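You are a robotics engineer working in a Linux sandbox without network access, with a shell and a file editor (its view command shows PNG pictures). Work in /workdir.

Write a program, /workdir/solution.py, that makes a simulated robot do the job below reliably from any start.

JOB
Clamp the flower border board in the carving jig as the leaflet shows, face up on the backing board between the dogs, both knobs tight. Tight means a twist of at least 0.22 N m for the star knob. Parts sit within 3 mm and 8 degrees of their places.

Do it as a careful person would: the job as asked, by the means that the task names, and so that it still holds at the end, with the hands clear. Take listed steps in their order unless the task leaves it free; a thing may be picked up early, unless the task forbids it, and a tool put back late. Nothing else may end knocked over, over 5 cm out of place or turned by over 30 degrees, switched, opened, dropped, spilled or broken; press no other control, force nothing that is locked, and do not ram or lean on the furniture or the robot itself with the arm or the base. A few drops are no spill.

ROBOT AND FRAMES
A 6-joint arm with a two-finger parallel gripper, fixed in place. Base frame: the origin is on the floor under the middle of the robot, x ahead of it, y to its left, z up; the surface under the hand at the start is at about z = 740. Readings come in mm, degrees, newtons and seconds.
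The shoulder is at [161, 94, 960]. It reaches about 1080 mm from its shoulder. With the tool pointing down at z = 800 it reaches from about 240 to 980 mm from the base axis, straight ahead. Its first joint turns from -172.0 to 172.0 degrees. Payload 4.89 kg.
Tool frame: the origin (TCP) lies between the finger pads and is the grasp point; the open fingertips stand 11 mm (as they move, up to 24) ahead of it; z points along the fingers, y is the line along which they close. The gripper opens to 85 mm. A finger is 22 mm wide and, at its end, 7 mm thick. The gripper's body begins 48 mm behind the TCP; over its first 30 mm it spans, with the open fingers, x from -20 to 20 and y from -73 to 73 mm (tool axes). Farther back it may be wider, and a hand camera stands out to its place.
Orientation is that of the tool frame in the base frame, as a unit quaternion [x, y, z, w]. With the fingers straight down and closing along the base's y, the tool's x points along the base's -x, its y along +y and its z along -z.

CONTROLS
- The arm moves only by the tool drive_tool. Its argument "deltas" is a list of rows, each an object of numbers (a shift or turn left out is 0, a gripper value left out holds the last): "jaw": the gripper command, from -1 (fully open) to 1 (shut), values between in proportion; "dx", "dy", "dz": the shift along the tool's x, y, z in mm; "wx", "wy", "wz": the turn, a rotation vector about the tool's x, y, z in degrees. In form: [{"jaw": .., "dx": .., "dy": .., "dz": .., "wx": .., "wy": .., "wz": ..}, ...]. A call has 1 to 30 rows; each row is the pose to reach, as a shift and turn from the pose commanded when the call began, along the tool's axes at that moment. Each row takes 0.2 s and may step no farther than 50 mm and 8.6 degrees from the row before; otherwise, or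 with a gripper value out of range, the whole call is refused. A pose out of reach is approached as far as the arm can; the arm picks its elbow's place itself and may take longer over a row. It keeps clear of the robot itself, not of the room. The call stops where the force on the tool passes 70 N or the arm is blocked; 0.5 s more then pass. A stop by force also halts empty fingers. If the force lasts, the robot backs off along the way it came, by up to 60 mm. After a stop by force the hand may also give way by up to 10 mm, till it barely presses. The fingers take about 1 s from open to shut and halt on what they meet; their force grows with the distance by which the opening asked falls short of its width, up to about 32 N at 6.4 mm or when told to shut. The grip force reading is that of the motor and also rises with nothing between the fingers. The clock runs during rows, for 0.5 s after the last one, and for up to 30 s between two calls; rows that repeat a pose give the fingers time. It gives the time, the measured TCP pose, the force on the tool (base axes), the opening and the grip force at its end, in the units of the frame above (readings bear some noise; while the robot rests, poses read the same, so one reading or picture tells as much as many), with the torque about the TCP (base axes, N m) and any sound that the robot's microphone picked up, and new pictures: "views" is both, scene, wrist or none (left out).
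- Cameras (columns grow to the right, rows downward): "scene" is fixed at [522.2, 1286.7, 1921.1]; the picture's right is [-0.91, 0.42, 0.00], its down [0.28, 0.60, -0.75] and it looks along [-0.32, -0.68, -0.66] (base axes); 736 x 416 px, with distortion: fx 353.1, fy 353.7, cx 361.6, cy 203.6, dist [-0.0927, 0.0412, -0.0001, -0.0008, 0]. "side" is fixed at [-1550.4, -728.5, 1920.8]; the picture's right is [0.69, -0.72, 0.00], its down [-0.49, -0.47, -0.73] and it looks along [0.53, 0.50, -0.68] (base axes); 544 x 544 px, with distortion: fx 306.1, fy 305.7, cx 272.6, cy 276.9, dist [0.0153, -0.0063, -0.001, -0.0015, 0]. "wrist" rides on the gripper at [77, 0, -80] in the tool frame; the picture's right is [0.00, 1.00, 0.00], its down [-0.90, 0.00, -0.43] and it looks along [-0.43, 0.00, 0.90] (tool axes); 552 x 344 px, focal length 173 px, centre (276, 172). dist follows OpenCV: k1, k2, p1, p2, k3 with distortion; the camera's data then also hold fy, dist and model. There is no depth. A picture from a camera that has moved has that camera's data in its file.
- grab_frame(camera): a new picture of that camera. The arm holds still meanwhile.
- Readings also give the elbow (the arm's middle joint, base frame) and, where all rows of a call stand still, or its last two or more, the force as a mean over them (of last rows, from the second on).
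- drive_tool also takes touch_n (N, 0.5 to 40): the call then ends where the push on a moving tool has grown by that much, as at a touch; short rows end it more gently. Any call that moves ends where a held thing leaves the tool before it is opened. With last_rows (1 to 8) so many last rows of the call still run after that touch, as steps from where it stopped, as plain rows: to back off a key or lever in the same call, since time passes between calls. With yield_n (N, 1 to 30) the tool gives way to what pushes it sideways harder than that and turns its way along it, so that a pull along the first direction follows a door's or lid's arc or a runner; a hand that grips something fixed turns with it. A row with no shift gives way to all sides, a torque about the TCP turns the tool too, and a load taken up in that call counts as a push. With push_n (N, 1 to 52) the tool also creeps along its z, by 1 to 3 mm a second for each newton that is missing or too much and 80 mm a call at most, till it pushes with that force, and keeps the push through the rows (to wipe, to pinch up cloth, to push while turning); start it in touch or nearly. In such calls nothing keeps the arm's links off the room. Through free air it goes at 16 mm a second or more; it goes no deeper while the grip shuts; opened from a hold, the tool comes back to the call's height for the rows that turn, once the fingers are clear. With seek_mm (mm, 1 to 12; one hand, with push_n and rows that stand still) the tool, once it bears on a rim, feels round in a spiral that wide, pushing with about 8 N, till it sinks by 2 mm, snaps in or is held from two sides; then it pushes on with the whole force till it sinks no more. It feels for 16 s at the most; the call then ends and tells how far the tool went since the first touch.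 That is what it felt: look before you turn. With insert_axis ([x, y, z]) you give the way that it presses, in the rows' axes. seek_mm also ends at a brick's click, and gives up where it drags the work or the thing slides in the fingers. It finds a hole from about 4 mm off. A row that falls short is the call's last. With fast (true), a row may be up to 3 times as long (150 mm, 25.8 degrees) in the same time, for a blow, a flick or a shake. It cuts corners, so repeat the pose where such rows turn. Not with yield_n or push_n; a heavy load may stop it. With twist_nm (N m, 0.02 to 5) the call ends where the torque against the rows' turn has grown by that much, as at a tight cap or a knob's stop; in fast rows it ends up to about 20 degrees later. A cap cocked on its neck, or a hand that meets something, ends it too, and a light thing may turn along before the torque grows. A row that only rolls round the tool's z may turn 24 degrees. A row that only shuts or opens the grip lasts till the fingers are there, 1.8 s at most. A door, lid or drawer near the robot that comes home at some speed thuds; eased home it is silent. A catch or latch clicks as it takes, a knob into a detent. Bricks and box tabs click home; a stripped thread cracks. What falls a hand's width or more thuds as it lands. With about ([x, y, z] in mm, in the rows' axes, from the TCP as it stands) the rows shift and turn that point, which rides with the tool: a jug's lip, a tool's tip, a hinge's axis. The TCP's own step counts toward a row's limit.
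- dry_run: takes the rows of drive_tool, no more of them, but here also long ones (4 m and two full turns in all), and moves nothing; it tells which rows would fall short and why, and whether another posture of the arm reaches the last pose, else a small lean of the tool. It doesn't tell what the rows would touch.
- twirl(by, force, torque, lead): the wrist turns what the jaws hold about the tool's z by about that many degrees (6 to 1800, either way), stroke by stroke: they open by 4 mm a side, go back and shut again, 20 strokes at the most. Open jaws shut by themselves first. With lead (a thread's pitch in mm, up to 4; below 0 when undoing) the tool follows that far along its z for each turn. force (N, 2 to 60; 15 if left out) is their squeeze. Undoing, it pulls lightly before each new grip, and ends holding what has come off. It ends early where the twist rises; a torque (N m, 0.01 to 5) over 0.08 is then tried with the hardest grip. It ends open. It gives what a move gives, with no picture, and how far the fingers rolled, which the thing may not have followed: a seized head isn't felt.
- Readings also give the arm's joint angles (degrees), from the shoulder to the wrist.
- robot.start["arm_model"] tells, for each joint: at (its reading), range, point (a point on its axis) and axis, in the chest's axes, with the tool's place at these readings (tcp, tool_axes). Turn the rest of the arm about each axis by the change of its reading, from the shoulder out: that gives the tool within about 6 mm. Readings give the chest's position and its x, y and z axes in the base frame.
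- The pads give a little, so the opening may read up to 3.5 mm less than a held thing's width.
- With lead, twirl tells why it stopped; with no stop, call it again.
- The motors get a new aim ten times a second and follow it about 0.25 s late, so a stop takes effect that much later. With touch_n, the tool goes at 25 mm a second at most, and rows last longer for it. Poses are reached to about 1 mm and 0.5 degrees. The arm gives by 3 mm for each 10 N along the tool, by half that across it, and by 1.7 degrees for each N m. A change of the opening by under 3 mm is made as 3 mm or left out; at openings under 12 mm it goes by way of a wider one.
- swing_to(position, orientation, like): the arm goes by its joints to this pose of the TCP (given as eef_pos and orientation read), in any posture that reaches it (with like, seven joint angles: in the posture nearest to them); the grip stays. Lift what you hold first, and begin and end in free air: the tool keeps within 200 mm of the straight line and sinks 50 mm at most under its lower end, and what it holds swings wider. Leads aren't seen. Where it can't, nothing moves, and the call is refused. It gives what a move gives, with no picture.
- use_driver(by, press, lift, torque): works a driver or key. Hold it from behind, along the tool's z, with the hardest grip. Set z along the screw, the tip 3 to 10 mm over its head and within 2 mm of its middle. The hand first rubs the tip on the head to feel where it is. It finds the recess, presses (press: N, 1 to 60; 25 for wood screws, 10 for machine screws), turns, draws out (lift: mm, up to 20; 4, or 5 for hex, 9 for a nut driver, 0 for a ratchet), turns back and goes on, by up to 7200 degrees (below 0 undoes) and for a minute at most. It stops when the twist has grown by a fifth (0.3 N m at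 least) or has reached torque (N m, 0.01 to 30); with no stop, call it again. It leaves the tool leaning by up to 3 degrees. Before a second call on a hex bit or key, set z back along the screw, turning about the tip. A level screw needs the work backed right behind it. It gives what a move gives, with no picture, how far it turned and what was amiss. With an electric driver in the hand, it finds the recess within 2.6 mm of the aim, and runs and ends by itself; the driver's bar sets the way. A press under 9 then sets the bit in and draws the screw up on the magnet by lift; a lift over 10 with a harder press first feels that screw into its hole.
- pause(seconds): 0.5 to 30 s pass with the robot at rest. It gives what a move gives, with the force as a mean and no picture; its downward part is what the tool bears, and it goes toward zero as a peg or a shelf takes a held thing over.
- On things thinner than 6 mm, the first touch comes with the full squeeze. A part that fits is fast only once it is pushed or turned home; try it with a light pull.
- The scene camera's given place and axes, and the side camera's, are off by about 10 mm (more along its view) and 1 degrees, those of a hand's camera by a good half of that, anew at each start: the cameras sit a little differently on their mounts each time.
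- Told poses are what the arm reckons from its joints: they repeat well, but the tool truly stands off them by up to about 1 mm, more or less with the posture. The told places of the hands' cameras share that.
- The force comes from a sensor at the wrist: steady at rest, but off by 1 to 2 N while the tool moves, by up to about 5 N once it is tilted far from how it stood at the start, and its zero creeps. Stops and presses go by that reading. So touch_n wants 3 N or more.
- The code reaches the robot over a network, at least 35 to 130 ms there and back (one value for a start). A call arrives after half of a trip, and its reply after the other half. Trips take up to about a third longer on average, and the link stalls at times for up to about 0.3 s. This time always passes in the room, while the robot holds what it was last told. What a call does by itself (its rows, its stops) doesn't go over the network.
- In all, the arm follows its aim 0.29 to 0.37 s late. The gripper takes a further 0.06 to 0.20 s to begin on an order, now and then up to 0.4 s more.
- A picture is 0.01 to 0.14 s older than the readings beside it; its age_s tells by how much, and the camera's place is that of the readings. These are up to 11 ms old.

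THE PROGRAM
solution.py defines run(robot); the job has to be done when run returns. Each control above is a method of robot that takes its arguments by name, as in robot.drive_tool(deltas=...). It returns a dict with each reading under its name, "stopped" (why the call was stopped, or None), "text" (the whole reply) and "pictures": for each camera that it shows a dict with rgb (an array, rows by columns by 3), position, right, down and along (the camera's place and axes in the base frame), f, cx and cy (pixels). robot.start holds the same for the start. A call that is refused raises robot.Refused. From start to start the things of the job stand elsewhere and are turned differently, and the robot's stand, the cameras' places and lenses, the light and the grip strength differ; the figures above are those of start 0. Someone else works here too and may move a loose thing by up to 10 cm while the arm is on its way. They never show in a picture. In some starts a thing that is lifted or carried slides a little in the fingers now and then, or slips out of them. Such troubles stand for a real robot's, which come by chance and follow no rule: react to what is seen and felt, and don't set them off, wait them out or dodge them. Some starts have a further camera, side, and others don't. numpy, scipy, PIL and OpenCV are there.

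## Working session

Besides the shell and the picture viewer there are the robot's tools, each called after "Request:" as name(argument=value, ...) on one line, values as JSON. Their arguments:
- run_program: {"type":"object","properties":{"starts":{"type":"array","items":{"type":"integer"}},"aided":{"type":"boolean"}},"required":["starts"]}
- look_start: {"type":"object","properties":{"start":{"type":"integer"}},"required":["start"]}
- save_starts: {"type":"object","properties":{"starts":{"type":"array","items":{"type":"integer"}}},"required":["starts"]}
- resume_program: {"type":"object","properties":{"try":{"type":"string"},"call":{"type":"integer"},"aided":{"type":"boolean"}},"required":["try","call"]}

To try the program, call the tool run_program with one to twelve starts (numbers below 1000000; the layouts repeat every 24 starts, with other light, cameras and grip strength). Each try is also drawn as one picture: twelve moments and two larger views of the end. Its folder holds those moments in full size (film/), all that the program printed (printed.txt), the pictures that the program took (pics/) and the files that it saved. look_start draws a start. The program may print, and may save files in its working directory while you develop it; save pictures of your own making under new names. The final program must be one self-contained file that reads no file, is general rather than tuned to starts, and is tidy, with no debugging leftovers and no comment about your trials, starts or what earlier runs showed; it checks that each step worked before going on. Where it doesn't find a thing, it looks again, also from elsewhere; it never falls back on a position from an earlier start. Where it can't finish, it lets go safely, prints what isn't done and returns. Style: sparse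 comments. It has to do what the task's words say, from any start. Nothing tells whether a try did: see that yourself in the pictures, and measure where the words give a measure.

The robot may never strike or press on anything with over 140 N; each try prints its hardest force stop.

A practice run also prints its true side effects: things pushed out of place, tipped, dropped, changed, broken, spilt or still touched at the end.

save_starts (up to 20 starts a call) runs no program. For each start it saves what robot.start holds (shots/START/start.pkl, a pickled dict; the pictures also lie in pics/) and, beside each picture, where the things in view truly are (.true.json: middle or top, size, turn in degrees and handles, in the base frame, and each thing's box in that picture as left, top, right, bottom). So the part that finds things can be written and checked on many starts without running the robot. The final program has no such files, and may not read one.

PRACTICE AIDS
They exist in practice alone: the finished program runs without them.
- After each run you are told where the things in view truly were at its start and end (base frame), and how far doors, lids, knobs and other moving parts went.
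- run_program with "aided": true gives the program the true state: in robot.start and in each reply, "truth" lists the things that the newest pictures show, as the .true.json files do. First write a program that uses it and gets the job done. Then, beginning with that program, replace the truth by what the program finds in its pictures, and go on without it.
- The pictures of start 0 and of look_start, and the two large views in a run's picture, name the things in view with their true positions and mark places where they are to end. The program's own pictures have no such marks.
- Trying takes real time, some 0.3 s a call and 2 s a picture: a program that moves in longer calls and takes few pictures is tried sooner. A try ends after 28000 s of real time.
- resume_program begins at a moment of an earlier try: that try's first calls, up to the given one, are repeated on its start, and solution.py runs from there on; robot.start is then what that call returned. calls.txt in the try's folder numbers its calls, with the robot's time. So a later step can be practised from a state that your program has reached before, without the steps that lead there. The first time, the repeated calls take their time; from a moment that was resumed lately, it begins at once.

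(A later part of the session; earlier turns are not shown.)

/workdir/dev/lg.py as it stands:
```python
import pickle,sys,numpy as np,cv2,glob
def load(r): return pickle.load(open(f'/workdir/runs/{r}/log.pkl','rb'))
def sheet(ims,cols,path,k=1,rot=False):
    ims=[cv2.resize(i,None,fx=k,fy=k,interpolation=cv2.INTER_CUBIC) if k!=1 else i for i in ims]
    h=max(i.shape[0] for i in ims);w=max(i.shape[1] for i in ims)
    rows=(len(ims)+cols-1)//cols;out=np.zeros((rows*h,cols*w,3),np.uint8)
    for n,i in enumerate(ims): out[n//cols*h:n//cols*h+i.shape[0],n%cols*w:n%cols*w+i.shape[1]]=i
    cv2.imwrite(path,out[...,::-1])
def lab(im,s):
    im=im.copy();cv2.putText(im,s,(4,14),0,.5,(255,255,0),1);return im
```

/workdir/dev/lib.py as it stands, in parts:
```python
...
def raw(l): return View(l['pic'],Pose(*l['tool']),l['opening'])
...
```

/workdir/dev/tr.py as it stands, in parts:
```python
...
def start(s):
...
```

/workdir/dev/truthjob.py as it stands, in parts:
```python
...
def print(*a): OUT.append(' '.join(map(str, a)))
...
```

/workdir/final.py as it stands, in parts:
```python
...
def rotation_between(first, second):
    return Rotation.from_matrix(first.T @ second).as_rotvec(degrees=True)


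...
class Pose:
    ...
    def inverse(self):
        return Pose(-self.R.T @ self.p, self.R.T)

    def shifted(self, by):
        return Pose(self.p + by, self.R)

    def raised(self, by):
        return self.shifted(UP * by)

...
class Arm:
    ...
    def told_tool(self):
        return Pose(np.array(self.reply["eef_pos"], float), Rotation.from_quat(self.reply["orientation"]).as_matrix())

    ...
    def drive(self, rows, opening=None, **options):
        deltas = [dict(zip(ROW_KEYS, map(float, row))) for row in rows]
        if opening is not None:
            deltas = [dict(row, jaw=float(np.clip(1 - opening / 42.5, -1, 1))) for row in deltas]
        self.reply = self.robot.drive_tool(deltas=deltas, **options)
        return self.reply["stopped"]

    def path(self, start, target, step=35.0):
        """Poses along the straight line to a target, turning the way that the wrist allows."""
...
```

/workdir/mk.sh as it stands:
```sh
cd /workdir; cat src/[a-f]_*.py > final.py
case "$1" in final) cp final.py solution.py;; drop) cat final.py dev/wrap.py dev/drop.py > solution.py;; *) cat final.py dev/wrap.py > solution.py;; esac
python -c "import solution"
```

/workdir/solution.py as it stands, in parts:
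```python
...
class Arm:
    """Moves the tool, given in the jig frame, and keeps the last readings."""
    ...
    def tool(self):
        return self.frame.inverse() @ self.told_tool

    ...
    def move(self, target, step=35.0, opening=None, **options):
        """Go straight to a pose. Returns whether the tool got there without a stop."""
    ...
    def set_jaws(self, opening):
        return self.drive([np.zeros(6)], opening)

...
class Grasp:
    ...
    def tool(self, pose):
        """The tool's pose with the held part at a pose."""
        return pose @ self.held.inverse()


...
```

```bash
cd /workdir && grep -n '^1[01][0-9] \|> 1[01][0-9] ' -A1 runs/023_start5/out.txt | grep -v survey | sed -n '12,32p' | cut -c1-220; cat > /tmp/a.py <<'E'
import sys;sys.path.insert(0,'dev')
from lib import *
L=load('023_start5');fr=Pose(*L[0]['frame']);ims=[]
for i in range(35,43):
    l=L[i];print(i,l['n'],l['tag'],[(t['name'][:5],fr.inverse()(t['centre']).round(1).tolist(),t['tilt'],t['yaw']) for t in l['truth'] if t['name'] in('bench dog','pale backing board')])
sheet([L[i]['pic']['rgb'] for i in (39,40)],2,'v/a.png',1.5)
E
python /tmp/a.py; sed -n '240,252p' runs/023_start5/calls.txt; ls runs/017_start5 >/dev/null && grep -n 'backing' runs/017_start5/out.txt | grep 'lower\|check_grip\|in_place' | cut -c1-200 | head
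```

```text
67:109 t448 L39 pick (backing board[99.3, 161.1, -18.0]y0t0 G[0.0, 0.0, 14.5]w56/72) = True w56.0 tilt0 
68-    fit check_grip q0.88 [-0.0, 0.3, 0.5] [0.0, 0.3, -0.1]
69:112 t452 L40 check_grip () = None G[-0.3, 0.0, 14.9]w56/72 
70:113 t457 L40 lower (P[0.0, 0.0, 8.0] True 2) = True w56.0 atP[0.2, 0.7, 7.3] tilt-0 
71-    fit in_place q0.99 [2.0, 1.2, 0.0] [0.0, 0.0, 0.4]
35 100 survey [('pale ', [100.5, 159.8, -18.2], 0, -135.0), ('bench', [65.6, 40.4, 4.8], 0, 45.0), ('bench', [-64.5, 40.7, 4.8], 0, 47.0), ('bench', [-64.0, -40.6, 4.8], 0, 46.0), ('bench', [65.4, -41.6, 4.8], 0, 45.0)]
36 102 survey [('pale ', [100.5, 159.8, -18.2], 0, -135.0), ('bench', [65.6, 40.4, 4.8], 0, 45.0), ('bench', [-64.5, 40.7, 4.8], 0, 47.0), ('bench', [-64.0, -40.6, 4.8], 0, 46.0), ('bench', [65.4, -41.6, 4.8], 0, 45.0)]
37 104 reach_for [('pale ', [100.5, 159.8, -18.2], 0, -135.0), ('bench', [65.6, 40.4, 4.8], 0, 45.0), ('bench', [-64.0, -40.6, 4.8], 0, 46.0), ('bench', [65.4, -41.6, 4.8], 0, 45.0)]
38 106 reach_for [('pale ', [100.5, 159.8, -18.2], 0, -135.0), ('bench', [65.6, 40.4, 4.8], 0, 45.0), ('bench', [-64.5, 40.7, 4.8], 0, 47.0), ('bench', [-64.0, -40.6, 4.8], 0, 46.0), ('bench', [65.4, -41.6, 4.8], 0, 45.0)]
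39 112 check_grip [('pale ', [-0.2, 0.2, 89.8], 0, -135.0), ('bench', [-64.0, -40.6, 4.8], 0, 46.0), ('bench', [65.4, -41.6, 4.8], 0, 45.0)]
40 116 put_in [('pale ', [3.3, 0.9, 7.8], 0, -135.0), ('bench', [60.0, 41.8, 19.8], 18, 34.0), ('bench', [-63.8, 41.4, 4.8], 0, 6.0), ('bench', [-64.7, -41.3, 4.8], 0, 53.0), ('bench', [65.4, -41.6, 4.8], 0, 37.0)]
41 119 in_place [('pale ', [3.3, 0.9, 7.8], 0, -135.0), ('bench', [60.0, 41.8, 19.8], 18, 34.0), ('bench', [-63.8, 41.4, 4.8], 0, 6.0), ('bench', [-64.7, -41.3, 4.8], 0, 53.0), ('bench', [65.4, -41.6, 4.8], 0, 37.0)]
42 121 in_place [('pale ', [3.3, 0.9, 7.8], 0, -135.0), ('bench', [60.0, 41.8, 19.8], 18, 34.0), ('bench', [-63.8, 41.4, 4.8], 0, 6.0), ('bench', [-64.7, -41.3, 4.8], 0, 53.0), ('bench', [65.4, -41.6, 4.8], 0, 37.0)]
240 446.4 s drive_tool
241 448.2 s drive_tool
242 450.0 s drive_tool
243 452.1 s drive_tool
244 452.2 s grab_frame
245 456.6 s drive_tool
246 457.8 s drive_tool
247 459.3 s drive_tool
248 459.4 s grab_frame
249 460.7 s drive_tool
250 464.2 s drive_tool
251 464.3 s grab_frame
252 467.5 s drive_tool
3:31 t68 L13 survey () = None (flower board[-161.1, 150.0, -16.0]y-6t0 backing board[114.8, 171.1, -18.0]y6t0 clamp bar[-327.5, 57.1, -18.0]y73t0 star knob[-222.7, -47.7, -15.0]y37t0 star knob[-178.8,
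14:63 t130 L24 survey () = None (flower board[-161.3, 149.7, -16.0]y-6t0 backing board[114.6, 170.7, -18.0]y6t0 clamp bar[-327.7, 56.8, -18.0]y73t0 star knob[-222.8, -48.0, -15.0]y38t0 star knob[-178.
68:145 t260 L47 seen_in_place (backing board P[0.0, 0.0, 8.0]) = None  
69:160 t287 L53 survey () = None (flower board[-161.0, 149.7, -16.0]y-6t0 backing board[3.0, -0.2, 8.0]y-0t0 clamp bar[-327.4, 56.8, -18.0]y73t0 star knob[-222.6, -48.0, -15.0]y37t0 star knob[-178.5, 
81:174 t307 L57 seen_in_place (backing board P[0.0, 0.0, 8.0]) = backing board[0.1, -0.1, 8.0]y0t0  
```

View /workdir/v/a.png

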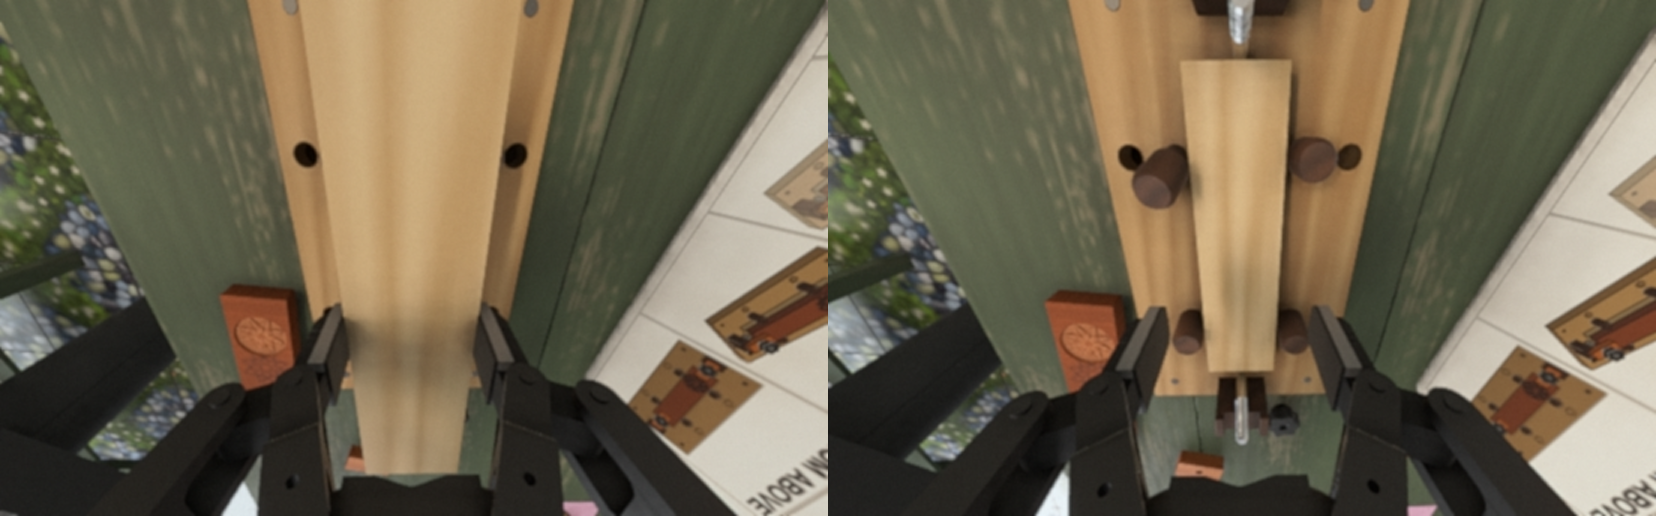

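```bash
cd /workdir && cut -c1-330 runs/023_start5/out.txt | sed -n '/^219 t670 L80 choose/,$p' | grep -v 'in_place.*= [bfp]\|put_in\|fit in_place' | sed -n '1,26p' | sed 's/bench dog/dog/g;s/backing board/back/g;s/flower board[^ ]* [^ ]* [^ ]*//;s/clamp bar\[[^]]*\][^ ]*//g;s/star knob\[[^]]*\][^ ]*//g' | cut -c1-200; cat runs/019_start5/printed.txt | cut -c1-300 | tail -8
```

```text
219 t670 L80 choose (dog[65.0, 41.0, 5.0]y0t0 (2.40 0.60)) = (dog[59.6, 159.7, -1.0]y0t0 G[-5.0, 0.0, 25.6]w24/40 P[65.0, 41.0, 5.0] True)  
    fit reach_for q0.98 [-0.4, 0.5, 0.0] [0.0, 0.0, 0.0]
    fit reach_for q0.93 [0.4, -0.5, 0.0] [0.0, 0.0, 0.0]
225 t682 L82 reach_for (dog[59.6, 159.7, -1.0]y0t0 G[-5.0, 0.0, 25.6]w24/40) = True  
227 t685 L82 pick (dog[59.6, 159.7, -1.0]y0t0 G[-5.0, 0.0, 25.6]w24/40) = True w23.7 tilt0 
    fit check_grip q0.83 [-0.0, -0.4, -0.3] [-0.0, -0.0, 0.0]
230 t688 L83 check_grip () = None G[-5.1, 0.0, 24.9]w24/40 
      > 232 drive_tool 700.5 ['the tool went since the first touch: [-0.8, 0.8, -16.7]']
232 t700 L83 lower (P[65.0, 41.0, 5.0] True 2) = True w23.7 atP[65.7, 41.4, 4.6] tilt-1 
240 t710 L86 survey () = None ( back[3.0, 1.3, 8.0]y0t0     
240 t710 L86 choose (back[0.0, 0.0, 8.0]y0t0 (2.40 0.60)) = (back[3.0, 1.3, 8.0]y0t0 G[0.0, 0.0, 14.5]w56/72 P[0.0, 0.0, 8.0] True)  
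    fit reach_for q0.99 [-0.1, -0.5, 0.0] [0.0, 0.0, 0.1]
    fit reach_for q0.89 [0.2, -0.3, 0.0] [0.0, 0.0, 0.0]
245 t719 L88 reach_for (back[3.0, 1.3, 8.0]y0t0 G[0.0, 0.0, 14.5]w56/72) = True  
      > 247 drive_tool 723.7 ['heard: thud, thud, thud']
247 t724 L88 pick (back[3.0, 1.3, 8.0]y0t0 G[0.0, 0.0, 14.5]w56/72) = True w56.3 tilt0 
    fit check_grip q0.40 [-0.0, 1.1, 4.1] [-0.0, 2.1, 0.4]
250 t726 L89 check_grip () = None G[0.3, 0.0, 15.7]w56/72 
      > 252 drive_tool 735.0 ['the tool went since the first touch: [1.3, 1.4, -18.8]']
252 t735 L89 lower (P[0.0, 0.0, 8.0] True 2) = False w56.0 atP[3.5, 0.5, 4.5] tilt3 
      > 253 drive_tool 736.0 ['stopped in row 2: the force on the tool passed its limit at 70 N (the readings are from after the stop); the c']
253 t736 L89 lower (P[0.0, 0.0, 8.0] True 5.50) = False w56.0 atP[3.5, 0.2, 10.7] tilt3 
    fit check_grip q0.38 [-0.0, -1.6, 3.7] [0.0, 1.5, 2.7]
256 t739 L90 check_grip () = None G[0.3, 0.0, 15.7]w56/72 
      > 258 drive_tool 747.2 ['the tool went since the first touch: [1.1, 0.6, -12.9]']
258 t747 L90 lower (P[0.0, 0.0, 8.0] True 5.50) = True w56.0 atP[3.1, 0.1, 4.6] tilt2 
 allow a turn about the tool's z of: [60.0, -280.0]
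chest position: [-0.2, 0.1, 960.0]
chest axes: [[1.0, 0.0, 0.0], [0.0, 1.0, 0.0], [0.0, 0.0, 1.0]]
stopped in row 20: the force on the tool changed by as much as was asked; the commanded pose now lies on the row's line, as far along as the tool got
wait 244.6 [ 0.2  0.2 20. ] F [0.0, -0.4, -0.2] [-0.03, -0.04, 0.02] w 56.0 None [([5.0, 1.0, 11.0], 1, -135.0), ([66.0, 40.0, 5.0], 0, 56.0), ([-65.0, 41.0, 5.0], 0, 49.0), ([-65.0, -41.0, 5.0], 0, 44.0), ([66.0, -42.0, 5.0], 0, 35.0)]
open 245.8 [ 0.2  0.2 20. ] F [-0.3, -0.4, -0.5] [0.03, -0.03, 0.01] w 65.9 None [([1.0, -1.0, 8.0], 0, -136.0), ([66.0, 40.0, 5.0], 0, 55.0), ([-65.0, 41.0, 5.0], 0, 23.0), ([-65.0, -41.0, 5.0], 0, 56.0), ([87.0, -58.0, 12.0], 90, 84.0)]
wait 246.9 [ 0.2  0.2 20. ] F [-0.2, -0.5, -0.2] [0.04, -0.02, 0.01] w 65.9 None [([1.0, -1.0, 8.0], 0, -136.0), ([66.0, 40.0, 5.0], 0, 55.0), ([-65.0, 41.0, 5.0], 0, 23.0), ([-65.0, -41.0, 5.0], 0, 56.0), ([87.0, -58.0, 12.0], 90, 84.0)]
up 248.5 [ 0.1  0.3 95.2] F [-0.5, -0.4, -1.3] [0.04, -0.06, 0.0] w 66.6 None [([1.0, -1.0, 8.0], 0, -136.0), ([66.0, 40.0, 5.0], 0, 55.0), ([-65.0, 41.0, 5.0], 0, 23.0), ([-65.0, -41.0, 5.0], 0, 56.0), ([87.0, -58.0, 12.0], 90, 84.0)]
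```

```bash
cd /workdir && cat > dev/mkexp.py <<'E'
# usage: python dev/mkexp.py RUN FILE -> solution.py = final + FILE with ARM set up
import sys,os;sys.path.insert(0,'/workdir/dev')
from lib import *
r=sys.argv[1];l=load(r)[-1];s=int(r.split('start')[1])%24;st=pickle.load(open(f'/workdir/shots/{s}/start.pkl','rb'));tl=lambda x:np.asarray(x).tolist()
extra={k:(st[k] if k!='arm_model' else {a:tl(b) for a,b in st[k].items()}) for k in ('arm_model','chest position','chest axes')}
os.system('cd /workdir; sh mk.sh final')
open('/workdir/solution.py','a').write(f'''

def setup(robot):
    robot.start = dict(robot.start, **{extra!r}); arm = Arm(robot)
    arm.frame = Pose(np.array({tl(l['frame'][0])}), np.array({tl(l['frame'][1])})); arm.mount = np.array({tl(l['mount'])})
    return arm
'''+open(sys.argv[2]).read())
E
cat > /tmp/x.py <<'E'
def run(robot):
    arm = setup(robot)
    def st(tag):
        r = arm.reply
        T = robot.grab_frame(camera='wrist')['truth']
        print(tag, r['t'], arm.tool.p.round(1), r['ft_force'], r['ft_torque'], r['gripper_width'], str(r['stopped'])[:12], *[(*map(int,arm.frame.inverse()(t['centre']).round(0)), t['tilt'], int(t['yaw'])) for t in T if t['name'] in ('bench dog', 'pale backing board')])
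    t0 = arm.tool
    for z in (55, 46, 40, 34, 28, 24, 20):
        if arm.move(Pose(np.r_[t0.p[:2], z], t0.R), 5, touch_n=6) is False: st('stop'); break
        st(z)
    arm.set_jaws(66); st('open')
E
python dev/mkexp.py 023_start5 /tmp/x.py
```

```text
(no output)
```

Request:
resume_program(try="023_start5", call=244, aided=true)

```text
start 5: the program ran to its end; ended at 464 s after 16 calls; force stops 0; side effects: none; picture: runs/024_start5/film.png
truly, at the start (base frame, mm): pale backing board middle [692.0, 8.0, 748.0], turned -129.0 degrees; flower border board middle [511.0, -202.0, 750.0], turned -141.0 degrees; bench dog middle [835.0, 11.0, 771.0], turned 45.0 degrees; bench dog middle [873.0, -28.0, 771.0], turned 45.0 degrees; bench dog middle [911.0, -66.0, 771.0], turned 45.0 degrees; bench dog middle [950.0, -104.0, 771.0], turned 45.0 degrees; clamp bar middle [692.0, -534.0, 748.0], turned 61.0 degrees; clamp bar middle [460.0, -385.0, 748.0], turned 118.0 degrees; star knob middle [685.0, -400.0, 751.0], turned 15.0 degrees; star knob middle [607.0, -385.0, 751.0], turned 22.0 degrees
truly, at the end (base frame, mm): pale backing board middle [730.0, -194.0, 774.0], turned -135.0 degrees; flower border board middle [511.0, -202.0, 750.0], turned -141.0 degrees; bench dog middle [748.0, -119.0, 771.0], turned 45.0 degrees; bench dog middle [656.0, -211.0, 771.0], turned 47.0 degrees; bench dog middle [714.0, -268.0, 771.0], turned 46.0 degrees; bench dog middle [806.0, -177.0, 771.0], turned 45.0 degrees; clamp bar middle [692.0, -534.0, 748.0], turned 61.0 degrees; clamp bar middle [460.0, -385.0, 748.0], turned 118.0 degrees; star knob middle [607.0, -385.0, 751.0], turned 22.0 degrees; carving jig leaflet middle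 [969.0, -420.0, 873.0], turned -145.0 degrees
55 455.1 [-0.2 -0.1 55.1] [-0.8, 0.1, -1.3] [-0.03, -0.11, 0.02] 56.0 None (0, 0, 40, 0, -135) (66, 40, 5, 0, 45) (-64, 41, 5, 0, 47) (-64, -41, 5, 0, 46) (65, -42, 5, 0, 45)
46 456.5 [-0.3 -0.3 46. ] [-0.4, -0.5, -1.4] [0.06, -0.06, 0.03] 56.0 None (0, 0, 31, 0, -135) (66, 40, 5, 0, 45) (-64, 41, 5, 0, 47) (-64, -41, 5, 0, 46) (65, -42, 5, 0, 45)
40 457.9 [-1.  -0.3 39.7] [0.0, -0.1, -1.4] [-0.01, 0.0, 0.04] 56.0 None (0, 0, 25, 0, -135) (66, 40, 5, 0, 45) (-64, 41, 5, 0, 47) (-64, -41, 5, 0, 46) (65, -42, 5, 0, 45)
34 459.3 [-1.3 -0.1 34.6] [-0.7, -0.4, -1.6] [0.03, -0.08, 0.01] 56.0 None (0, 0, 20, 0, -135) (66, 40, 5, 0, 45) (-64, 41, 5, 0, 47) (-64, -41, 5, 0, 46) (65, -42, 5, 0, 45)
28 460.6 [ 0.3 -0.1 27.5] [0.0, -0.7, -2.1] [0.1, 0.01, 0.02] 56.0 None (1, 0, 13, 0, -135) (66, 40, 5, 0, 45) (-64, 41, 5, 0, 47) (-64, -41, 5, 0, 46) (65, -42, 5, 0, 45)
24 461.8 [-0.9 -0.4 24. ] [-0.4, -0.6, -2.1] [0.06, -0.07, 0.01] 56.0 None (0, 0, 9, 0, -135) (66, 40, 5, 0, 45) (-64, 41, 5, 0, 47) (-64, -41, 5, 0, 46) (65, -42, 5, 0, 45)
stop 463.0 [-0.9 -0.2 22.7] [0.1, -0.5, -0.8] [0.11, -0.11, -0.01] 56.0 stopped in r (0, 0, 8, 0, -135) (66, 40, 5, 0, 45) (-64, 41, 5, 0, 47) (-64, -41, 5, 0, 46) (65, -42, 5, 0, 45)
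open 464.2 [-0.9 -0.2 22.7] [0.0, -0.8, -0.4] [0.11, -0.02, 0.01] 66.6 None (0, 0, 8, 0, -135) (66, 40, 5, 0, 45) (-64, 41, 5, 0, 47) (-64, -41, 5, 0, 46) (65, -42, 5, 0, 45)
```

```bash
cd /workdir && cat > /tmp/x.py <<'E'
def run(robot):
    arm = setup(robot)
    def st(tag):
        r = arm.reply
        T = robot.grab_frame(camera='wrist')['truth']
        print(tag, r['t'], arm.tool.p.round(1), r['ft_force'], str(r['stopped'])[:6], r.get('heard',''), *[(*map(int,arm.frame.inverse()(t['centre']).round(0)), t['tilt'], int(t['yaw'])) for t in T if t['name'] in ('bench dog', 'pale backing board')])
    t0 = arm.tool
    for y in (0.8, 1.3, -1.3, 1.8, -1.8, 0.5):
        arm.move(Pose(np.r_[0, y, 60], t0.R))
        arm.move(Pose(np.r_[0, y, 16], t0.R), 5, touch_n=6)
        st(y)
        arm.move(arm.tool.raised(25), 8)
    st('end')
E
python dev/mkexp.py 023_start5 /tmp/x.py
```

```text
(no output)
```

Request:
resume_program(try="023_start5", call=244, aided=true)

```text
start 5: the program ran to its end; ended at 486 s after 25 calls; force stops 0; side effects: jg backing is still touched; picture: runs/025_start5/film.png
truly, at the start (base frame, mm): pale backing board middle [692.0, 8.0, 748.0], turned -129.0 degrees; flower border board middle [511.0, -202.0, 750.0], turned -141.0 degrees; bench dog middle [835.0, 11.0, 771.0], turned 45.0 degrees; bench dog middle [873.0, -28.0, 771.0], turned 45.0 degrees; bench dog middle [911.0, -66.0, 771.0], turned 45.0 degrees; bench dog middle [950.0, -104.0, 771.0], turned 45.0 degrees; clamp bar middle [692.0, -534.0, 748.0], turned 61.0 degrees; clamp bar middle [460.0, -385.0, 748.0], turned 118.0 degrees; star knob middle [685.0, -400.0, 751.0], turned 15.0 degrees; star knob middle [607.0, -385.0,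 751.0], turned 22.0 degrees
truly, at the end (base frame, mm): pale backing board middle [731.0, -193.0, 799.0], turned -135.0 degrees; flower border board middle [511.0, -201.0, 750.0], turned -141.0 degrees; bench dog middle [634.0, -48.0, 752.0], turned -130.0 degrees; bench dog middle [627.0, -158.0, 752.0], turned -45.0 degrees; bench dog middle [715.0, -273.0, 784.0], turned 45.0 degrees; bench dog middle [806.0, -177.0, 771.0], turned 47.0 degrees; clamp bar middle [692.0, -534.0, 748.0], turned 61.0 degrees; clamp bar middle [460.0, -385.0, 748.0], turned 118.0 degrees; star knob middle [607.0, -385.0, 751.0], turned 22.0 degrees; carving jig leaflet middle [969.0, -420.0, 873.0], turned -145.0 degrees
0.8 456.2 [ 0.4  0.9 19.8] [0.2, -0.6, 0.1] stoppe  (3, 1, 8, 0, -134) (36, 171, -14, 90, -130) (-47, 99, -14, 90, -45) (-65, -41, 5, 0, 53) (65, -42, 5, 0, 50)
1.3 461.8 [-0.1  1.4 19.5] [0.3, 0.0, 0.5] stoppe  (3, 2, 8, 0, -134) (36, 171, -14, 90, -130) (-47, 99, -14, 90, -45) (-65, -41, 5, 0, 53) (65, -42, 5, 0, 50)
-1.3 467.4 [-0.2 -1.5 19.8] [-0.3, -0.4, -0.4] stoppe  (0, -1, 8, 0, -134) (36, 171, -14, 90, -130) (-47, 99, -14, 90, -45) (-67, -45, 18, 11, 45) (65, -42, 5, 0, 47)
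1.8 473.0 [-0.   1.3 19.7] [-0.2, -0.2, -0.3] stoppe  (0, 1, 8, 0, -135) (36, 171, -14, 90, -130) (-47, 99, -14, 90, -45) (-67, -45, 18, 11, 45) (65, -42, 5, 0, 47)
-1.8 478.7 [ 0.  -1.9 19.8] [-0.1, -0.2, -0.5] stoppe  (0, -2, 8, 0, -135) (36, 171, -14, 90, -130) (-47, 99, -14, 90, -45) (-67, -45, 18, 11, 45) (65, -42, 5, 0, 47)
0.5 484.3 [ 0.3 -0.2 19.6] [0.3, 0.3, 0.5] stoppe  (1, 0, 8, 0, -135) (36, 171, -14, 90, -130) (-47, 99, -14, 90, -45) (-67, -45, 18, 11, 45) (65, -42, 5, 0, 47)
end 486.1 [ 0.3 -0.  44.7] [0.7, -0.4, -1.8] None  (1, 0, 33, 0, -135) (36, 171, -14, 90, -130) (-47, 99, -14, 90, -45) (-67, -45, 18, 11, 45) (65, -42, 5, 0, 47)
```

```bash
cd /workdir && cat > /tmp/x.py <<'E'
def run(robot):
    arm = setup(robot); last = [None]
    def st(tag):
        r = arm.reply
        T = robot.grab_frame(camera='wrist')['truth']
        d = [(*map(int,arm.frame.inverse()(t['centre']).round(0)), t['tilt'], int(t['yaw'])) for t in T if t['name'] in ('pale backing board', 'bench dog')]
        print(tag, arm.tool.p.round(1), r['ft_force'], str(r['stopped'])[:4], d[0], *(d[1:] if d[1:] != last[0] else '')); last[0] = d[1:]
    t0 = arm.tool
    for y in (0.8, 1.5, -1.6):
        arm.move(Pose(np.r_[0, y, 56], t0.R))
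        for z in (44, 34, 26):
            arm.move(Pose(np.r_[0, y, z], t0.R), 5, touch_n=6)
            st(z)
        arm.move(Pose(np.r_[0, y, 56], t0.R), 8); st('up')
E
python dev/mkexp.py 023_start5 /tmp/x.py
```

```text
(no output)
```

Request:
resume_program(try="023_start5", call=244, aided=true)

```text
start 5: the program ran to its end; ended at 476 s after 27 calls; force stops 1, the hardest at 70 N; side effects: jg backing is still touched; jg dog2 does not stay where it was left; picture: runs/026_start5/film.png
truly, at the start (base frame, mm): pale backing board middle [692.0, 8.0, 748.0], turned -129.0 degrees; flower border board middle [511.0, -202.0, 750.0], turned -141.0 degrees; bench dog middle [835.0, 11.0, 771.0], turned 45.0 degrees; bench dog middle [873.0, -28.0, 771.0], turned 45.0 degrees; bench dog middle [911.0, -66.0, 771.0], turned 45.0 degrees; bench dog middle [950.0, -104.0, 771.0], turned 45.0 degrees; clamp bar middle [692.0, -534.0, 748.0], turned 61.0 degrees; clamp bar middle [460.0, -385.0, 748.0], turned 118.0 degrees; star knob middle [685.0, -400.0, 751.0], turned 15.0 degrees; star knob middle [607.0, -385.0, 751.0], turned 22.0 degrees
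truly, at the end (base frame, mm): pale backing board middle [728.0, -196.0, 813.0], turned -135.0 degrees; flower border board middle [511.0, -202.0, 750.0], turned -141.0 degrees; bench dog middle [749.0, -90.0, 778.0], turned -3.0 degrees; bench dog middle [644.0, -211.0, 775.0], turned -33.0 degrees; bench dog middle [714.0, -269.0, 771.0], turned 1.0 degrees; bench dog middle [806.0, -177.0, 771.0], turned 17.0 degrees; clamp bar middle [692.0, -534.0, 748.0], turned 61.0 degrees; clamp bar middle [460.0, -385.0, 748.0], turned 118.0 degrees; star knob middle [607.0, -385.0, 751.0], turned 22.0 degrees; carving jig leaflet middle [969.0, -420.0, 873.0], turned -145.0 degrees
44 [ 0.4  0.5 43.9] [-0.7, 0.6, -0.5] None (2, 1, 31, 12, -134) (87, 60, 12, 90, -3) (-54, 43, 7, 10, -98) (-64, -41, 5, 0, 46) (65, -42, 5, 0, 45)
34 [-0.1  1.2 34.2] [-0.2, -0.7, -1.7] None (-3, 2, 21, 1, -134) (87, 60, 12, 90, -3) (-64, 41, 5, 0, -85) (-65, -41, 5, 0, -1) (65, -42, 5, 0, 45)
26 [ 0.1  0.3 25.7] [-0.4, 0.2, -1.6] None (-3, 0, 12, 1, -134)
up [-0.1  0.9 56.1] [-0.1, 0.3, -2.5] None (-4, 1, 43, 0, -135)
44 [-0.3  2.2 44.2] [0.5, -0.3, -1.7] None (-3, 2, 31, 1, -134) (87, 60, 12, 90, -3) (-64, 41, 5, 0, -89) (-65, -41, 5, 0, -1) (65, -42, 5, 0, 45)
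34 [ 0.6  1.2 34.3] [-0.5, -0.5, -1.6] None (-3, 2, 21, 1, -134)
26 [-0.3  1.4 26.2] [0.0, -0.4, -1.5] None (-3, 2, 13, 0, -135) (87, 60, 12, 90, -3) (-64, 41, 5, 0, -90) (-65, -41, 5, 0, -1) (65, -42, 5, 0, 45)
up [ 0.4  1.9 55.3] [0.6, -0.1, -2.2] None (-3, 2, 42, 7, -135) (87, 60, 12, 90, -3) (-64, 41, 5, 0, -91) (-65, -41, 5, 0, -1) (65, -42, 5, 0, 45)
44 [ 0.2 -1.6 44.5] [0.3, -0.2, -1.9] None (-3, -1, 31, 6, -135)
34 [-0.3 -1.7 34.6] [0.0, -0.5, 0.0] None (-3, -1, 21, 7, -135)
26 [ 1.8  0.6 27.1] [0.9, -0.9, -0.9] stop (-1, 1, 19, 2, -136) (87, 60, 12, 90, -3) (-64, 41, 8, 4, -90) (-65, -41, 5, 0, 1) (65, -42, 5, 0, 17)
up [ 0.  -0.5 55.9] [0.4, 0.8, -1.2] None (-3, 0, 47, 2, -135) (87, 60, 12, 90, -3) (-73, 49, 9, 0, -32) (-65, -41, 5, 0, 1) (65, -42, 5, 0, 17)
```

```bash
cd /workdir && cat > /tmp/h.py <<'E'
def run(robot):
    arm = setup(robot); last = [None]
    def st(tag):
        r = arm.reply
        T = robot.grab_frame(camera='wrist')['truth']
        d = [(*map(int,arm.frame.inverse()(t['centre']).round(0)), t['tilt'], int(t['yaw'])) for t in T if t['name'] in ('pale backing board', 'bench dog')]
        print(tag, arm.tool.p.round(1), r['ft_force'], str(r['stopped'])[:4], d[0], *(d[1:] if d[1:] != last[0] else '')); last[0] = d[1:]
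    t0 = arm.tool
    def to(x, y, z, *a, **k): return arm.move(Pose(np.r_[x, y, z], t0.R), *a, **k)
E
cat /tmp/h.py - > /tmp/x.py <<'E'
    to(0, 1.5, 56); st('over')
    for z in (53, 52, 51, 50, 49, 48, 47, 45, 43):
        to(0, 1.5, z, 0.5); st(z)
E
python dev/mkexp.py 023_start5 /tmp/x.py
```

```text
(no output)
```

Request:
resume_program(try="023_start5", call=244, aided=true)

```text
start 5: the program ran to its end; ended at 469 s after 20 calls; force stops 0; side effects: jg backing is still touched; picture: runs/027_start5/film.png
truly, at the start (base frame, mm): pale backing board middle [692.0, 8.0, 748.0], turned -129.0 degrees; flower border board middle [511.0, -202.0, 750.0], turned -141.0 degrees; bench dog middle [835.0, 11.0, 771.0], turned 45.0 degrees; bench dog middle [873.0, -28.0, 771.0], turned 45.0 degrees; bench dog middle [911.0, -66.0, 771.0], turned 45.0 degrees; bench dog middle [950.0, -104.0, 771.0], turned 45.0 degrees; clamp bar middle [692.0, -534.0, 748.0], turned 61.0 degrees; clamp bar middle [460.0, -385.0, 748.0], turned 118.0 degrees; star knob middle [685.0, -400.0, 751.0], turned 15.0 degrees; star knob middle [607.0, -385.0, 751.0], turned 22.0 degrees
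truly, at the end (base frame, mm): pale backing board middle [729.0, -192.0, 794.0], turned -135.0 degrees; flower border board middle [511.0, -202.0, 750.0], turned -141.0 degrees; bench dog middle [748.0, -118.0, 772.0], turned 46.0 degrees; bench dog middle [656.0, -210.0, 772.0], turned 54.0 degrees; bench dog middle [714.0, -268.0, 771.0], turned 46.0 degrees; bench dog middle [806.0, -177.0, 771.0], turned 45.0 degrees; clamp bar middle [692.0, -534.0, 748.0], turned 61.0 degrees; clamp bar middle [460.0, -385.0, 748.0], turned 118.0 degrees; star knob middle [607.0, -385.0, 751.0], turned 22.0 degrees; carving jig leaflet middle [969.0, -420.0, 873.0], turned -145.0 degrees
over [-0.   2.3 56.1] [0.1, -0.7, -1.4] None (0, 2, 41, 0, -135) (66, 40, 5, 0, 45) (-64, 41, 5, 0, 47) (-64, -41, 5, 0, 46) (65, -42, 5, 0, 45)
53 [ 0.3  1.4 53. ] [0.2, -0.3, -1.8] None (1, 2, 38, 0, -135)
52 [ 0.3  1.4 52.3] [0.1, 0.2, -1.7] None (1, 2, 37, 0, -135)
51 [-0.6  1.  50.4] [-0.3, 0.1, -1.5] None (0, 1, 36, 0, -134)
50 [ 0.4  1.3 50.2] [-0.2, 0.2, -1.7] None (1, 2, 35, 0, -135)
49 [ 0.2  1.2 49.8] [1.6, -1.4, 1.1] None (1, 2, 35, 0, -135)
48 [-0.1  1.4 49.7] [3.1, -2.8, 3.2] None (1, 2, 35, 0, -135)
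47 [-0.4  1.2 45.9] [2.2, -2.4, 2.1] None (0, 1, 31, 3, -135) (66, 40, 5, 0, 45) (-64, 41, 5, 1, 52) (-64, -41, 5, 0, 46) (65, -42, 5, 0, 45)
45 [ 0.1  1.6 44.6] [1.6, -2.9, 2.2] None (1, 2, 30, 4, -135) (66, 41, 5, 2, 46) (-64, 41, 5, 1, 54) (-64, -41, 5, 0, 46) (65, -42, 5, 0, 45)
43 [-0.1  1.9 42.6] [2.8, -3.1, 0.3] None (0, 2, 28, 4, -135) (66, 41, 6, 3, 46) (-64, 41, 6, 3, 54) (-64, -41, 5, 0, 46) (65, -42, 5, 0, 45)
```

```bash
cd /workdir && for r in 016_start1 016_start2 016_start4 016_start8 016_start10 016_start19 017_start3 017_start7 017_start9 017_start11 017_start13 020_start12 020_start18 020_start20; do echo $r $(grep 'measure_jig' runs/$r/out.txt | sed 's/.*P\[[^]]*\] //' | cut -d' ' -f1) $(grep 'lower (P\[0.0, 0.0, \(8\|26\).0\].*= True' runs/$r/out.txt | sed 's/ t.*at/ /; s/ tilt.*//') $(grep -c 'went since' runs/$r/out.txt); done
cat /tmp/h.py - > /tmp/x.py <<'E'
    for y in (0.8, -0.8, 1.3, -1.3, 1.8):
        to(0, y, 58); to(0, y, 26, 5, touch_n=6); st(y)
        arm.move(arm.tool.raised(25), 8)
    st('end')
E
python dev/mkexp.py 016_start2 /tmp/x.py
```

```text
016_start1 45.10 95 P[0.1, -0.4, 7.8] 110 P[-0.5, -0.9, 26.1] 4
016_start2 45.04 94 P[0.0, -0.2, 8.2] 109 P[-0.5, 0.3, 25.8] 3
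016_start4 44.81 92 P[0.8, -0.4, 7.9] 106 P[-0.4, -0.0, 26.2] 2
016_start8 45.03 94 P[0.4, -0.5, 7.8] 109 P[-0.5, -0.7, 25.8] 3
016_start10 -0.02 93 P[0.5, 0.1, 7.9] 107 P[-0.6, -0.3, 26.0] 2
016_start19 90.04 128 P[0.1, 0.2, 8.0] 143 P[0.3, -0.2, 26.1] 2
017_start3 45.02 1
017_start7 44.93 202 P[0.6, 0.1, 7.8] 216 P[-0.4, -0.6, 26.0] 4
017_start9 45.03 182 P[2.6, -1.0, 6.3] 209 P[3.2, 0.2, 5.3] 236 P[2.4, 0.6, 5.3] 263 P[1.6, 0.8, 5.9] 290 P[2.4, -0.0, 6.0] 317 P[3.2, -1.3, 6.3] 344 P[3.4, 0.4, 6.1] 371 P[3.7, -1.2, 5.9] 398 P[1.2, -0.5, 5.0] 12
017_start11 44.97 510 P[0.4, 0.3, 7.8] 556 P[0.7, -0.1, 25.9] 15
017_start13 45.22 108 P[0.7, 0.0, 7.8] 155 P[0.1, -0.2, 25.9] 4
020_start12 45.05 111 P[0.5, -0.2, 7.9] 147 P[-0.1, -0.3, 25.8] 5
020_start18 45.02 149 P[-0.1, -0.4, 7.8] 215 P[0.2, 0.4, 25.9] 2
020_start20 44.98 131 P[-0.3, 0.1, 8.0] 167 P[-0.7, 0.8, 26.0] 6
```

Request:
resume_program(try="016_start2", call=93, aided=true)

```text
start 2: the program ran to its end; ended at 179 s after 21 calls; force stops 0; side effects: jg backing is still touched; picture: runs/028_start2/film.png
truly, at the start (base frame, mm): pale backing board middle [582.0, 53.0, 748.0], turned -140.0 degrees; flower border board middle [435.0, -171.0, 750.0], turned -130.0 degrees; bench dog middle [729.0, 46.0, 771.0], turned 45.0 degrees; bench dog middle [767.0, 8.0, 771.0], turned 45.0 degrees; bench dog middle [805.0, -30.0, 771.0], turned 45.0 degrees; bench dog middle [844.0, -69.0, 771.0], turned 45.0 degrees; clamp bar middle [376.0, -403.0, 748.0], turned 68.0 degrees; clamp bar middle [433.0, -296.0, 748.0], turned -72.0 degrees; star knob middle [523.0, -327.0, 751.0], turned 47.0 degrees; star knob middle [571.0, -392.0, 751.0], turned 68.0 degrees; short petal middle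 [303.0, -579.0, 748.0], turned -143.0 degrees; long petal middle [349.0, -625.0, 748.0], turned 57.0 degrees; short petal middle [395.0, -671.0, 748.0], turned -124.0 degrees; long petal middle [243.0, -639.0, 748.0], turned -137.0 degrees; short petal middle [289.0, -685.0, 748.0], turned 50.0 degrees; long petal middle [335.0, -731.0, 748.0], turned 42.0 degrees
truly, at the end (base frame, mm): pale backing board middle [626.0, -155.0, 799.0], turned -137.0 degrees; flower border board middle [435.0, -171.0, 750.0], turned -130.0 degrees; bench dog middle [642.0, -83.0, 771.0], turned 59.0 degrees; bench dog middle [560.0, -144.0, 778.0], turned -35.0 degrees; bench dog middle [608.0, -233.0, 771.0], turned 58.0 degrees; bench dog middle [705.0, -144.0, 785.0], turned 17.0 degrees; clamp bar middle [376.0, -403.0, 748.0], turned 68.0 degrees; clamp bar middle [433.0, -296.0, 748.0], turned -72.0 degrees; star knob middle [523.0, -327.0, 751.0], turned 47.0 degrees; star knob middle [571.0, -392.0, 751.0], turned 68.0 degrees; carving jig leaflet middle [795.0, -428.0, 873.0], turned -131.0 degrees
0.8 [ 0.2 -0.2 25.7] [-0.8, 0.3, -1.2] None (-1, -1, 11, 0, -135) (65, 41, 5, 0, 45) (-66, 40, 5, 0, 45) (-65, -42, 5, 0, 45) (65, -41, 5, 0, 45)
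-0.8 [ 0.1 -0.2 25.9] [0.1, 0.3, -0.6] None (-1, -1, 11, 0, -135) (65, 41, 5, 0, 45) (-66, 40, 5, 0, 45) (-65, -42, 5, 0, 45) (64, -42, 5, 0, 45)
1.3 [ 0.4  0.9 31.4] [-0.1, -0.3, -1.0] stop (3, 1, 11, 0, -139) (65, 41, 5, 0, 59) (-36, 56, 12, 90, -35) (-65, -41, 5, 0, 58) (66, -47, 19, 17, 17)
-1.3 [ 0.6 -2.  27.9] [-0.4, 0.0, 0.0] stop (4, -3, 8, 0, -137) (65, 41, 5, 0, 59) (-36, 56, 12, 90, -35) (-65, -41, 5, 0, 58) (66, -47, 19, 16, 17)
1.8 [-0.3  2.  28. ] [-0.3, -0.2, 0.1] stop (3, 1, 8, 0, -137)
end [-0.3  1.9 52.7] [-0.2, 0.4, -0.9] None (3, 1, 33, 0, -137)
```

```bash
cd /workdir && cat /tmp/h.py - > /tmp/x.py <<'E'
    to(0, 0.3, 58); to(0, 0.3, 38, 2); st('in')
    for y in (1.8, -1.3, 2.6, -2.1):
        to(0, y, 38); st(y)
        for k in range(2):
            to(0, y, 25, 5); to(0, y, 40, 5)
        st('rubbed')
E
python dev/mkexp.py 016_start2 /tmp/x.py
```

```text
(no output)
```

Request:
resume_program(try="016_start2", call=93, aided=true)

```text
start 2: the program ran to its end; ended at 187 s after 31 calls; force stops 0; side effects: jg backing is still touched; picture: runs/029_start2/film.png
truly, at the start (base frame, mm): pale backing board middle [582.0, 53.0, 748.0], turned -140.0 degrees; flower border board middle [435.0, -171.0, 750.0], turned -130.0 degrees; bench dog middle [729.0, 46.0, 771.0], turned 45.0 degrees; bench dog middle [767.0, 8.0, 771.0], turned 45.0 degrees; bench dog middle [805.0, -30.0, 771.0], turned 45.0 degrees; bench dog middle [844.0, -69.0, 771.0], turned 45.0 degrees; clamp bar middle [376.0, -403.0, 748.0], turned 68.0 degrees; clamp bar middle [433.0, -296.0, 748.0], turned -72.0 degrees; star knob middle [523.0, -327.0, 751.0], turned 47.0 degrees; star knob middle [571.0, -392.0, 751.0], turned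 68.0 degrees; short petal middle [303.0, -579.0, 748.0], turned -143.0 degrees; long petal middle [349.0, -625.0, 748.0], turned 57.0 degrees; short petal middle [395.0, -671.0, 748.0], turned -124.0 degrees; long petal middle [243.0, -639.0, 748.0], turned -137.0 degrees; short petal middle [289.0, -685.0, 748.0], turned 50.0 degrees; long petal middle [335.0, -731.0, 748.0], turned 42.0 degrees
truly, at the end (base frame, mm): pale backing board middle [624.0, -162.0, 802.0], turned -136.0 degrees; flower border board middle [435.0, -171.0, 750.0], turned -130.0 degrees; bench dog middle [634.0, -80.0, 785.0], turned 58.0 degrees; bench dog middle [550.0, -175.0, 771.0], turned 18.0 degrees; bench dog middle [622.0, -233.0, 771.0], turned 14.0 degrees; bench dog middle [696.0, -253.0, 752.0], turned -157.0 degrees; clamp bar middle [376.0, -403.0, 748.0], turned 68.0 degrees; clamp bar middle [433.0, -296.0, 748.0], turned -72.0 degrees; star knob middle [523.0, -327.0, 751.0], turned 47.0 degrees; carving jig leaflet middle [795.0, -428.0, 873.0], turned -131.0 degrees
in [-0.1 -0.1 37.9] [0.1, 0.3, -1.1] None (-1, -1, 23, 0, -135) (65, 41, 5, 0, 45) (-66, 40, 5, 0, 45) (-65, -42, 5, 0, 45) (65, -41, 5, 0, 45)
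1.8 [-0.1  1.5 38.7] [0.8, -0.7, -0.7] None (-2, 1, 24, 0, -135) (65, 41, 5, 1, 45) (-65, 41, 6, 2, 45) (-65, -42, 5, 0, 45) (65, -41, 5, 0, 45)
rubbed [ 0.3  2.4 39. ] [2.5, -2.4, -2.3] None (-1, 2, 25, 0, -135) (65, 41, 5, 2, 51) (-65, 41, 6, 3, 54) (-65, -42, 5, 0, 45) (65, -41, 5, 0, 45)
-1.3 [-0.7 -0.7 38.5] [-0.7, 0.6, -0.8] None (-2, -2, 24, 0, -136) (65, 41, 5, 0, 52) (-65, 41, 5, 0, 53) (-65, -42, 5, 0, 45) (64, -42, 5, 0, 45)
rubbed [ 0.4 -1.4 40.4] [-0.3, 0.0, -1.5] None (0, -2, 33, 3, -135) (65, 41, 5, 0, 81) (-65, 41, 5, 0, 32) (-66, -42, 5, 0, 0) (-17, -118, -14, 90, -157)
2.6 [ 0.5  2.  38.3] [2.0, -2.3, -0.9] None (1, 1, 30, 3, -136) (61, 47, 20, 20, 60) (-66, 42, 8, 4, 35) (-66, -42, 5, 0, 0) (-17, -118, -14, 90, -157)
rubbed [ 0.4  3.1 39. ] [1.4, -2.4, -1.4] None (1, 3, 31, 1, -135) (61, 47, 20, 20, 60) (-66, 42, 7, 3, 36) (-66, -42, 5, 0, 0) (-17, -118, -14, 90, -157)
-2.1 [ 0.1 -1.7 37.9] [-0.2, 0.6, -0.1] None (-5, -2, 33, 3, -135) (61, 49, 19, 26, 58) (-65, 41, 5, 0, 18) (-65, -41, 5, 0, 15) (-17, -118, -14, 90, -157)
rubbed [-0.3 -1.6 38.8] [0.2, -0.3, -1.8] None (-4, -2, 36, 8, -136) (61, 49, 19, 26, 58) (-65, 41, 5, 0, 18) (-55, -51, 5, 0, 14) (-17, -118, -14, 90, -157)
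```

```bash
cd /workdir && cat > /tmp/x.py <<'E'
def run(robot):
    arm = setup(robot)
    arm.move(arm.tool.raised(50))
    cmd = arm.tool; out = []
    def rows(ps, tag, **k):
        nonlocal cmd
        arm.drive([np.r_[cmd.inverse()(p.p), rotation_between(cmd.R, p.R)] for p in ps], **k); cmd = ps[-1]
        out.append(tag + ' ' + ' '.join('%.1f' % v for v in arm.tool.p - cmd.p) + ' | ' + ' '.join('%.2f' % v for v in Rotation.from_matrix(arm.tool.R @ cmd.R.T).as_rotvec(degrees=True)))
    for k in range(2): rows([cmd], 'still')
    rows([cmd] * 5, 'still5')
    for k in range(3):
        rows([cmd.raised(-5 * i) for i in range(1, 9)], 'down5')
        rows([cmd.raised(20 * i) for i in range(1, 3)], 'up')
    for k in range(2):
        rows([cmd.raised(-5 * i) for i in range(1, 9)], 'down5t', touch_n=6)
        rows([cmd.raised(20 * i) for i in range(1, 3)], 'up')
    for k in range(6): rows([cmd.raised(-5)], 'step5')
    for k in range(5): rows([cmd.raised(-1)], 'step1')
    for k in range(4): rows([cmd.shifted([0, 0.3, 0])], 'y.3')
    for k in range(2): rows([cmd], 'still')
    print('\n'.join(out))
E
python dev/mkexp.py 016_start2 /tmp/x.py
```

```text
(no output)
```

Request:
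resume_program(try="016_start2", call=93, aided=true)

```text
start 2: the program ran to its end; ended at 189 s after 31 calls; force stops 0; side effects: jg backing is still touched; picture: runs/030_start2/film.png
truly, at the start (base frame, mm): pale backing board middle [582.0, 53.0, 748.0], turned -140.0 degrees; flower border board middle [435.0, -171.0, 750.0], turned -130.0 degrees; bench dog middle [729.0, 46.0, 771.0], turned 45.0 degrees; bench dog middle [767.0, 8.0, 771.0], turned 45.0 degrees; bench dog middle [805.0, -30.0, 771.0], turned 45.0 degrees; bench dog middle [844.0, -69.0, 771.0], turned 45.0 degrees; clamp bar middle [376.0, -403.0, 748.0], turned 68.0 degrees; clamp bar middle [433.0, -296.0, 748.0], turned -72.0 degrees; star knob middle [523.0, -327.0, 751.0], turned 47.0 degrees; star knob middle [571.0, -392.0, 751.0], turned 68.0 degrees; short petal middle [303.0, -579.0, 748.0], turned -143.0 degrees; long petal middle [349.0, -625.0, 748.0], turned 57.0 degrees; short petal middle [395.0, -671.0, 748.0], turned -124.0 degrees; long petal middle [243.0, -639.0, 748.0], turned -137.0 degrees; short petal middle [289.0, -685.0, 748.0], turned 50.0 degrees; long petal middle [335.0, -731.0, 748.0], turned 42.0 degrees
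truly, at the end (base frame, mm): pale backing board middle [624.0, -158.0, 876.0], turned -135.0 degrees; flower border board middle [435.0, -171.0, 750.0], turned -130.0 degrees; bench dog middle [642.0, -83.0, 771.0], turned 45.0 degrees; bench dog middle [550.0, -176.0, 771.0], turned 45.0 degrees; bench dog middle [609.0, -233.0, 771.0], turned 45.0 degrees; bench dog middle [700.0, -141.0, 771.0], turned 45.0 degrees; clamp bar middle [376.0, -403.0, 748.0], turned 68.0 degrees; clamp bar middle [433.0, -296.0, 748.0], turned -72.0 degrees; carving jig leaflet middle [795.0, -428.0, 873.0], turned -131.0 degrees
still 0.1 -0.1 -0.2 | 0.00 0.00 0.00
still 0.1 -0.1 -0.2 | 0.00 0.00 0.00
still5 0.1 -0.1 -0.2 | 0.00 0.00 0.00
down5 0.4 0.2 -0.5 | 0.00 0.00 0.00
up 0.2 0.5 -0.4 | 0.00 0.00 0.00
down5 -0.4 0.2 -0.5 | 0.00 0.00 0.00
up -0.1 0.5 -0.7 | 0.00 0.00 0.00
down5 -0.2 0.2 -0.8 | 0.00 0.00 0.00
up -0.3 0.7 -1.1 | 0.00 0.00 0.00
down5t 0.1 -0.2 -0.7 | 0.00 0.00 0.00
up 0.2 0.4 -0.3 | 0.00 0.00 0.00
down5t 0.4 0.1 -0.2 | 0.00 0.00 0.00
up 0.3 0.3 -0.6 | 0.00 0.00 0.00
step5 0.4 0.5 -0.3 | 0.00 0.00 0.00
step5 0.4 0.4 -0.2 | 0.06 -0.15 -0.00
step5 0.1 0.4 0.1 | 0.00 0.00 0.00
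step5 0.1 0.1 -0.6 | 0.00 0.00 0.00
step5 0.2 0.5 -0.9 | 0.00 0.00 0.00
step5 0.2 0.5 -0.3 | 0.00 0.00 0.00
step1 0.1 0.1 -0.7 | 0.00 0.00 0.00
step1 0.1 0.3 -0.8 | 0.00 0.00 0.00
step1 0.1 0.3 0.0 | 0.00 0.00 0.00
step1 0.3 0.1 -0.5 | 0.00 0.00 0.00
step1 0.4 0.2 -0.6 | 0.00 0.00 0.00
y.3 0.4 -0.1 -0.5 | 0.00 0.00 0.00
y.3 0.4 -0.4 -0.6 | 0.00 0.00 0.00
y.3 0.2 0.3 -0.7 | 0.00 0.00 0.00
y.3 0.1 0.1 -0.8 | 0.00 0.00 0.00
still 0.2 0.0 -0.8 | 0.00 0.00 0.00
still 0.2 0.0 -0.7 | 0.00 0.00 0.00
```

```bash
cd /workdir && cat > /tmp/a.py <<'E'
import sys;sys.path.insert(0,'dev')
from lib import *
for r in ('016_start2','016_start1','023_start5'):
    L=load(r);X=[]
    for l in L:
        v=raw(l);X.append(v.told_tool.inverse()(v.told.p))
    X=np.array(X);print(r,X.mean(0),X.std(0),len(X))
print({k:v for k,v in L[3]['pic'].items() if k!='rgb'})
E
python /tmp/a.py
```

```text
016_start2 [ 77.09   0.22 -79.65] [0.35 0.29 0.15] 55
016_start1 [ 76.68   0.22 -79.63] [0.38 0.33 0.14] 51
023_start5 [ 77.01  -0.12 -79.71] [0.32 0.32 0.18] 173
{'position': array([ 696.4, -154.9,  955.7]), 'right': array([-0.58,  0.81, -0.  ]), 'down': array([0.74, 0.52, 0.43]), 'along': array([ 0.35,  0.25, -0.9 ]), 'f': 172.9, 'cx': 276.0, 'cy': 172.0, 'age_s': 0.027}
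```

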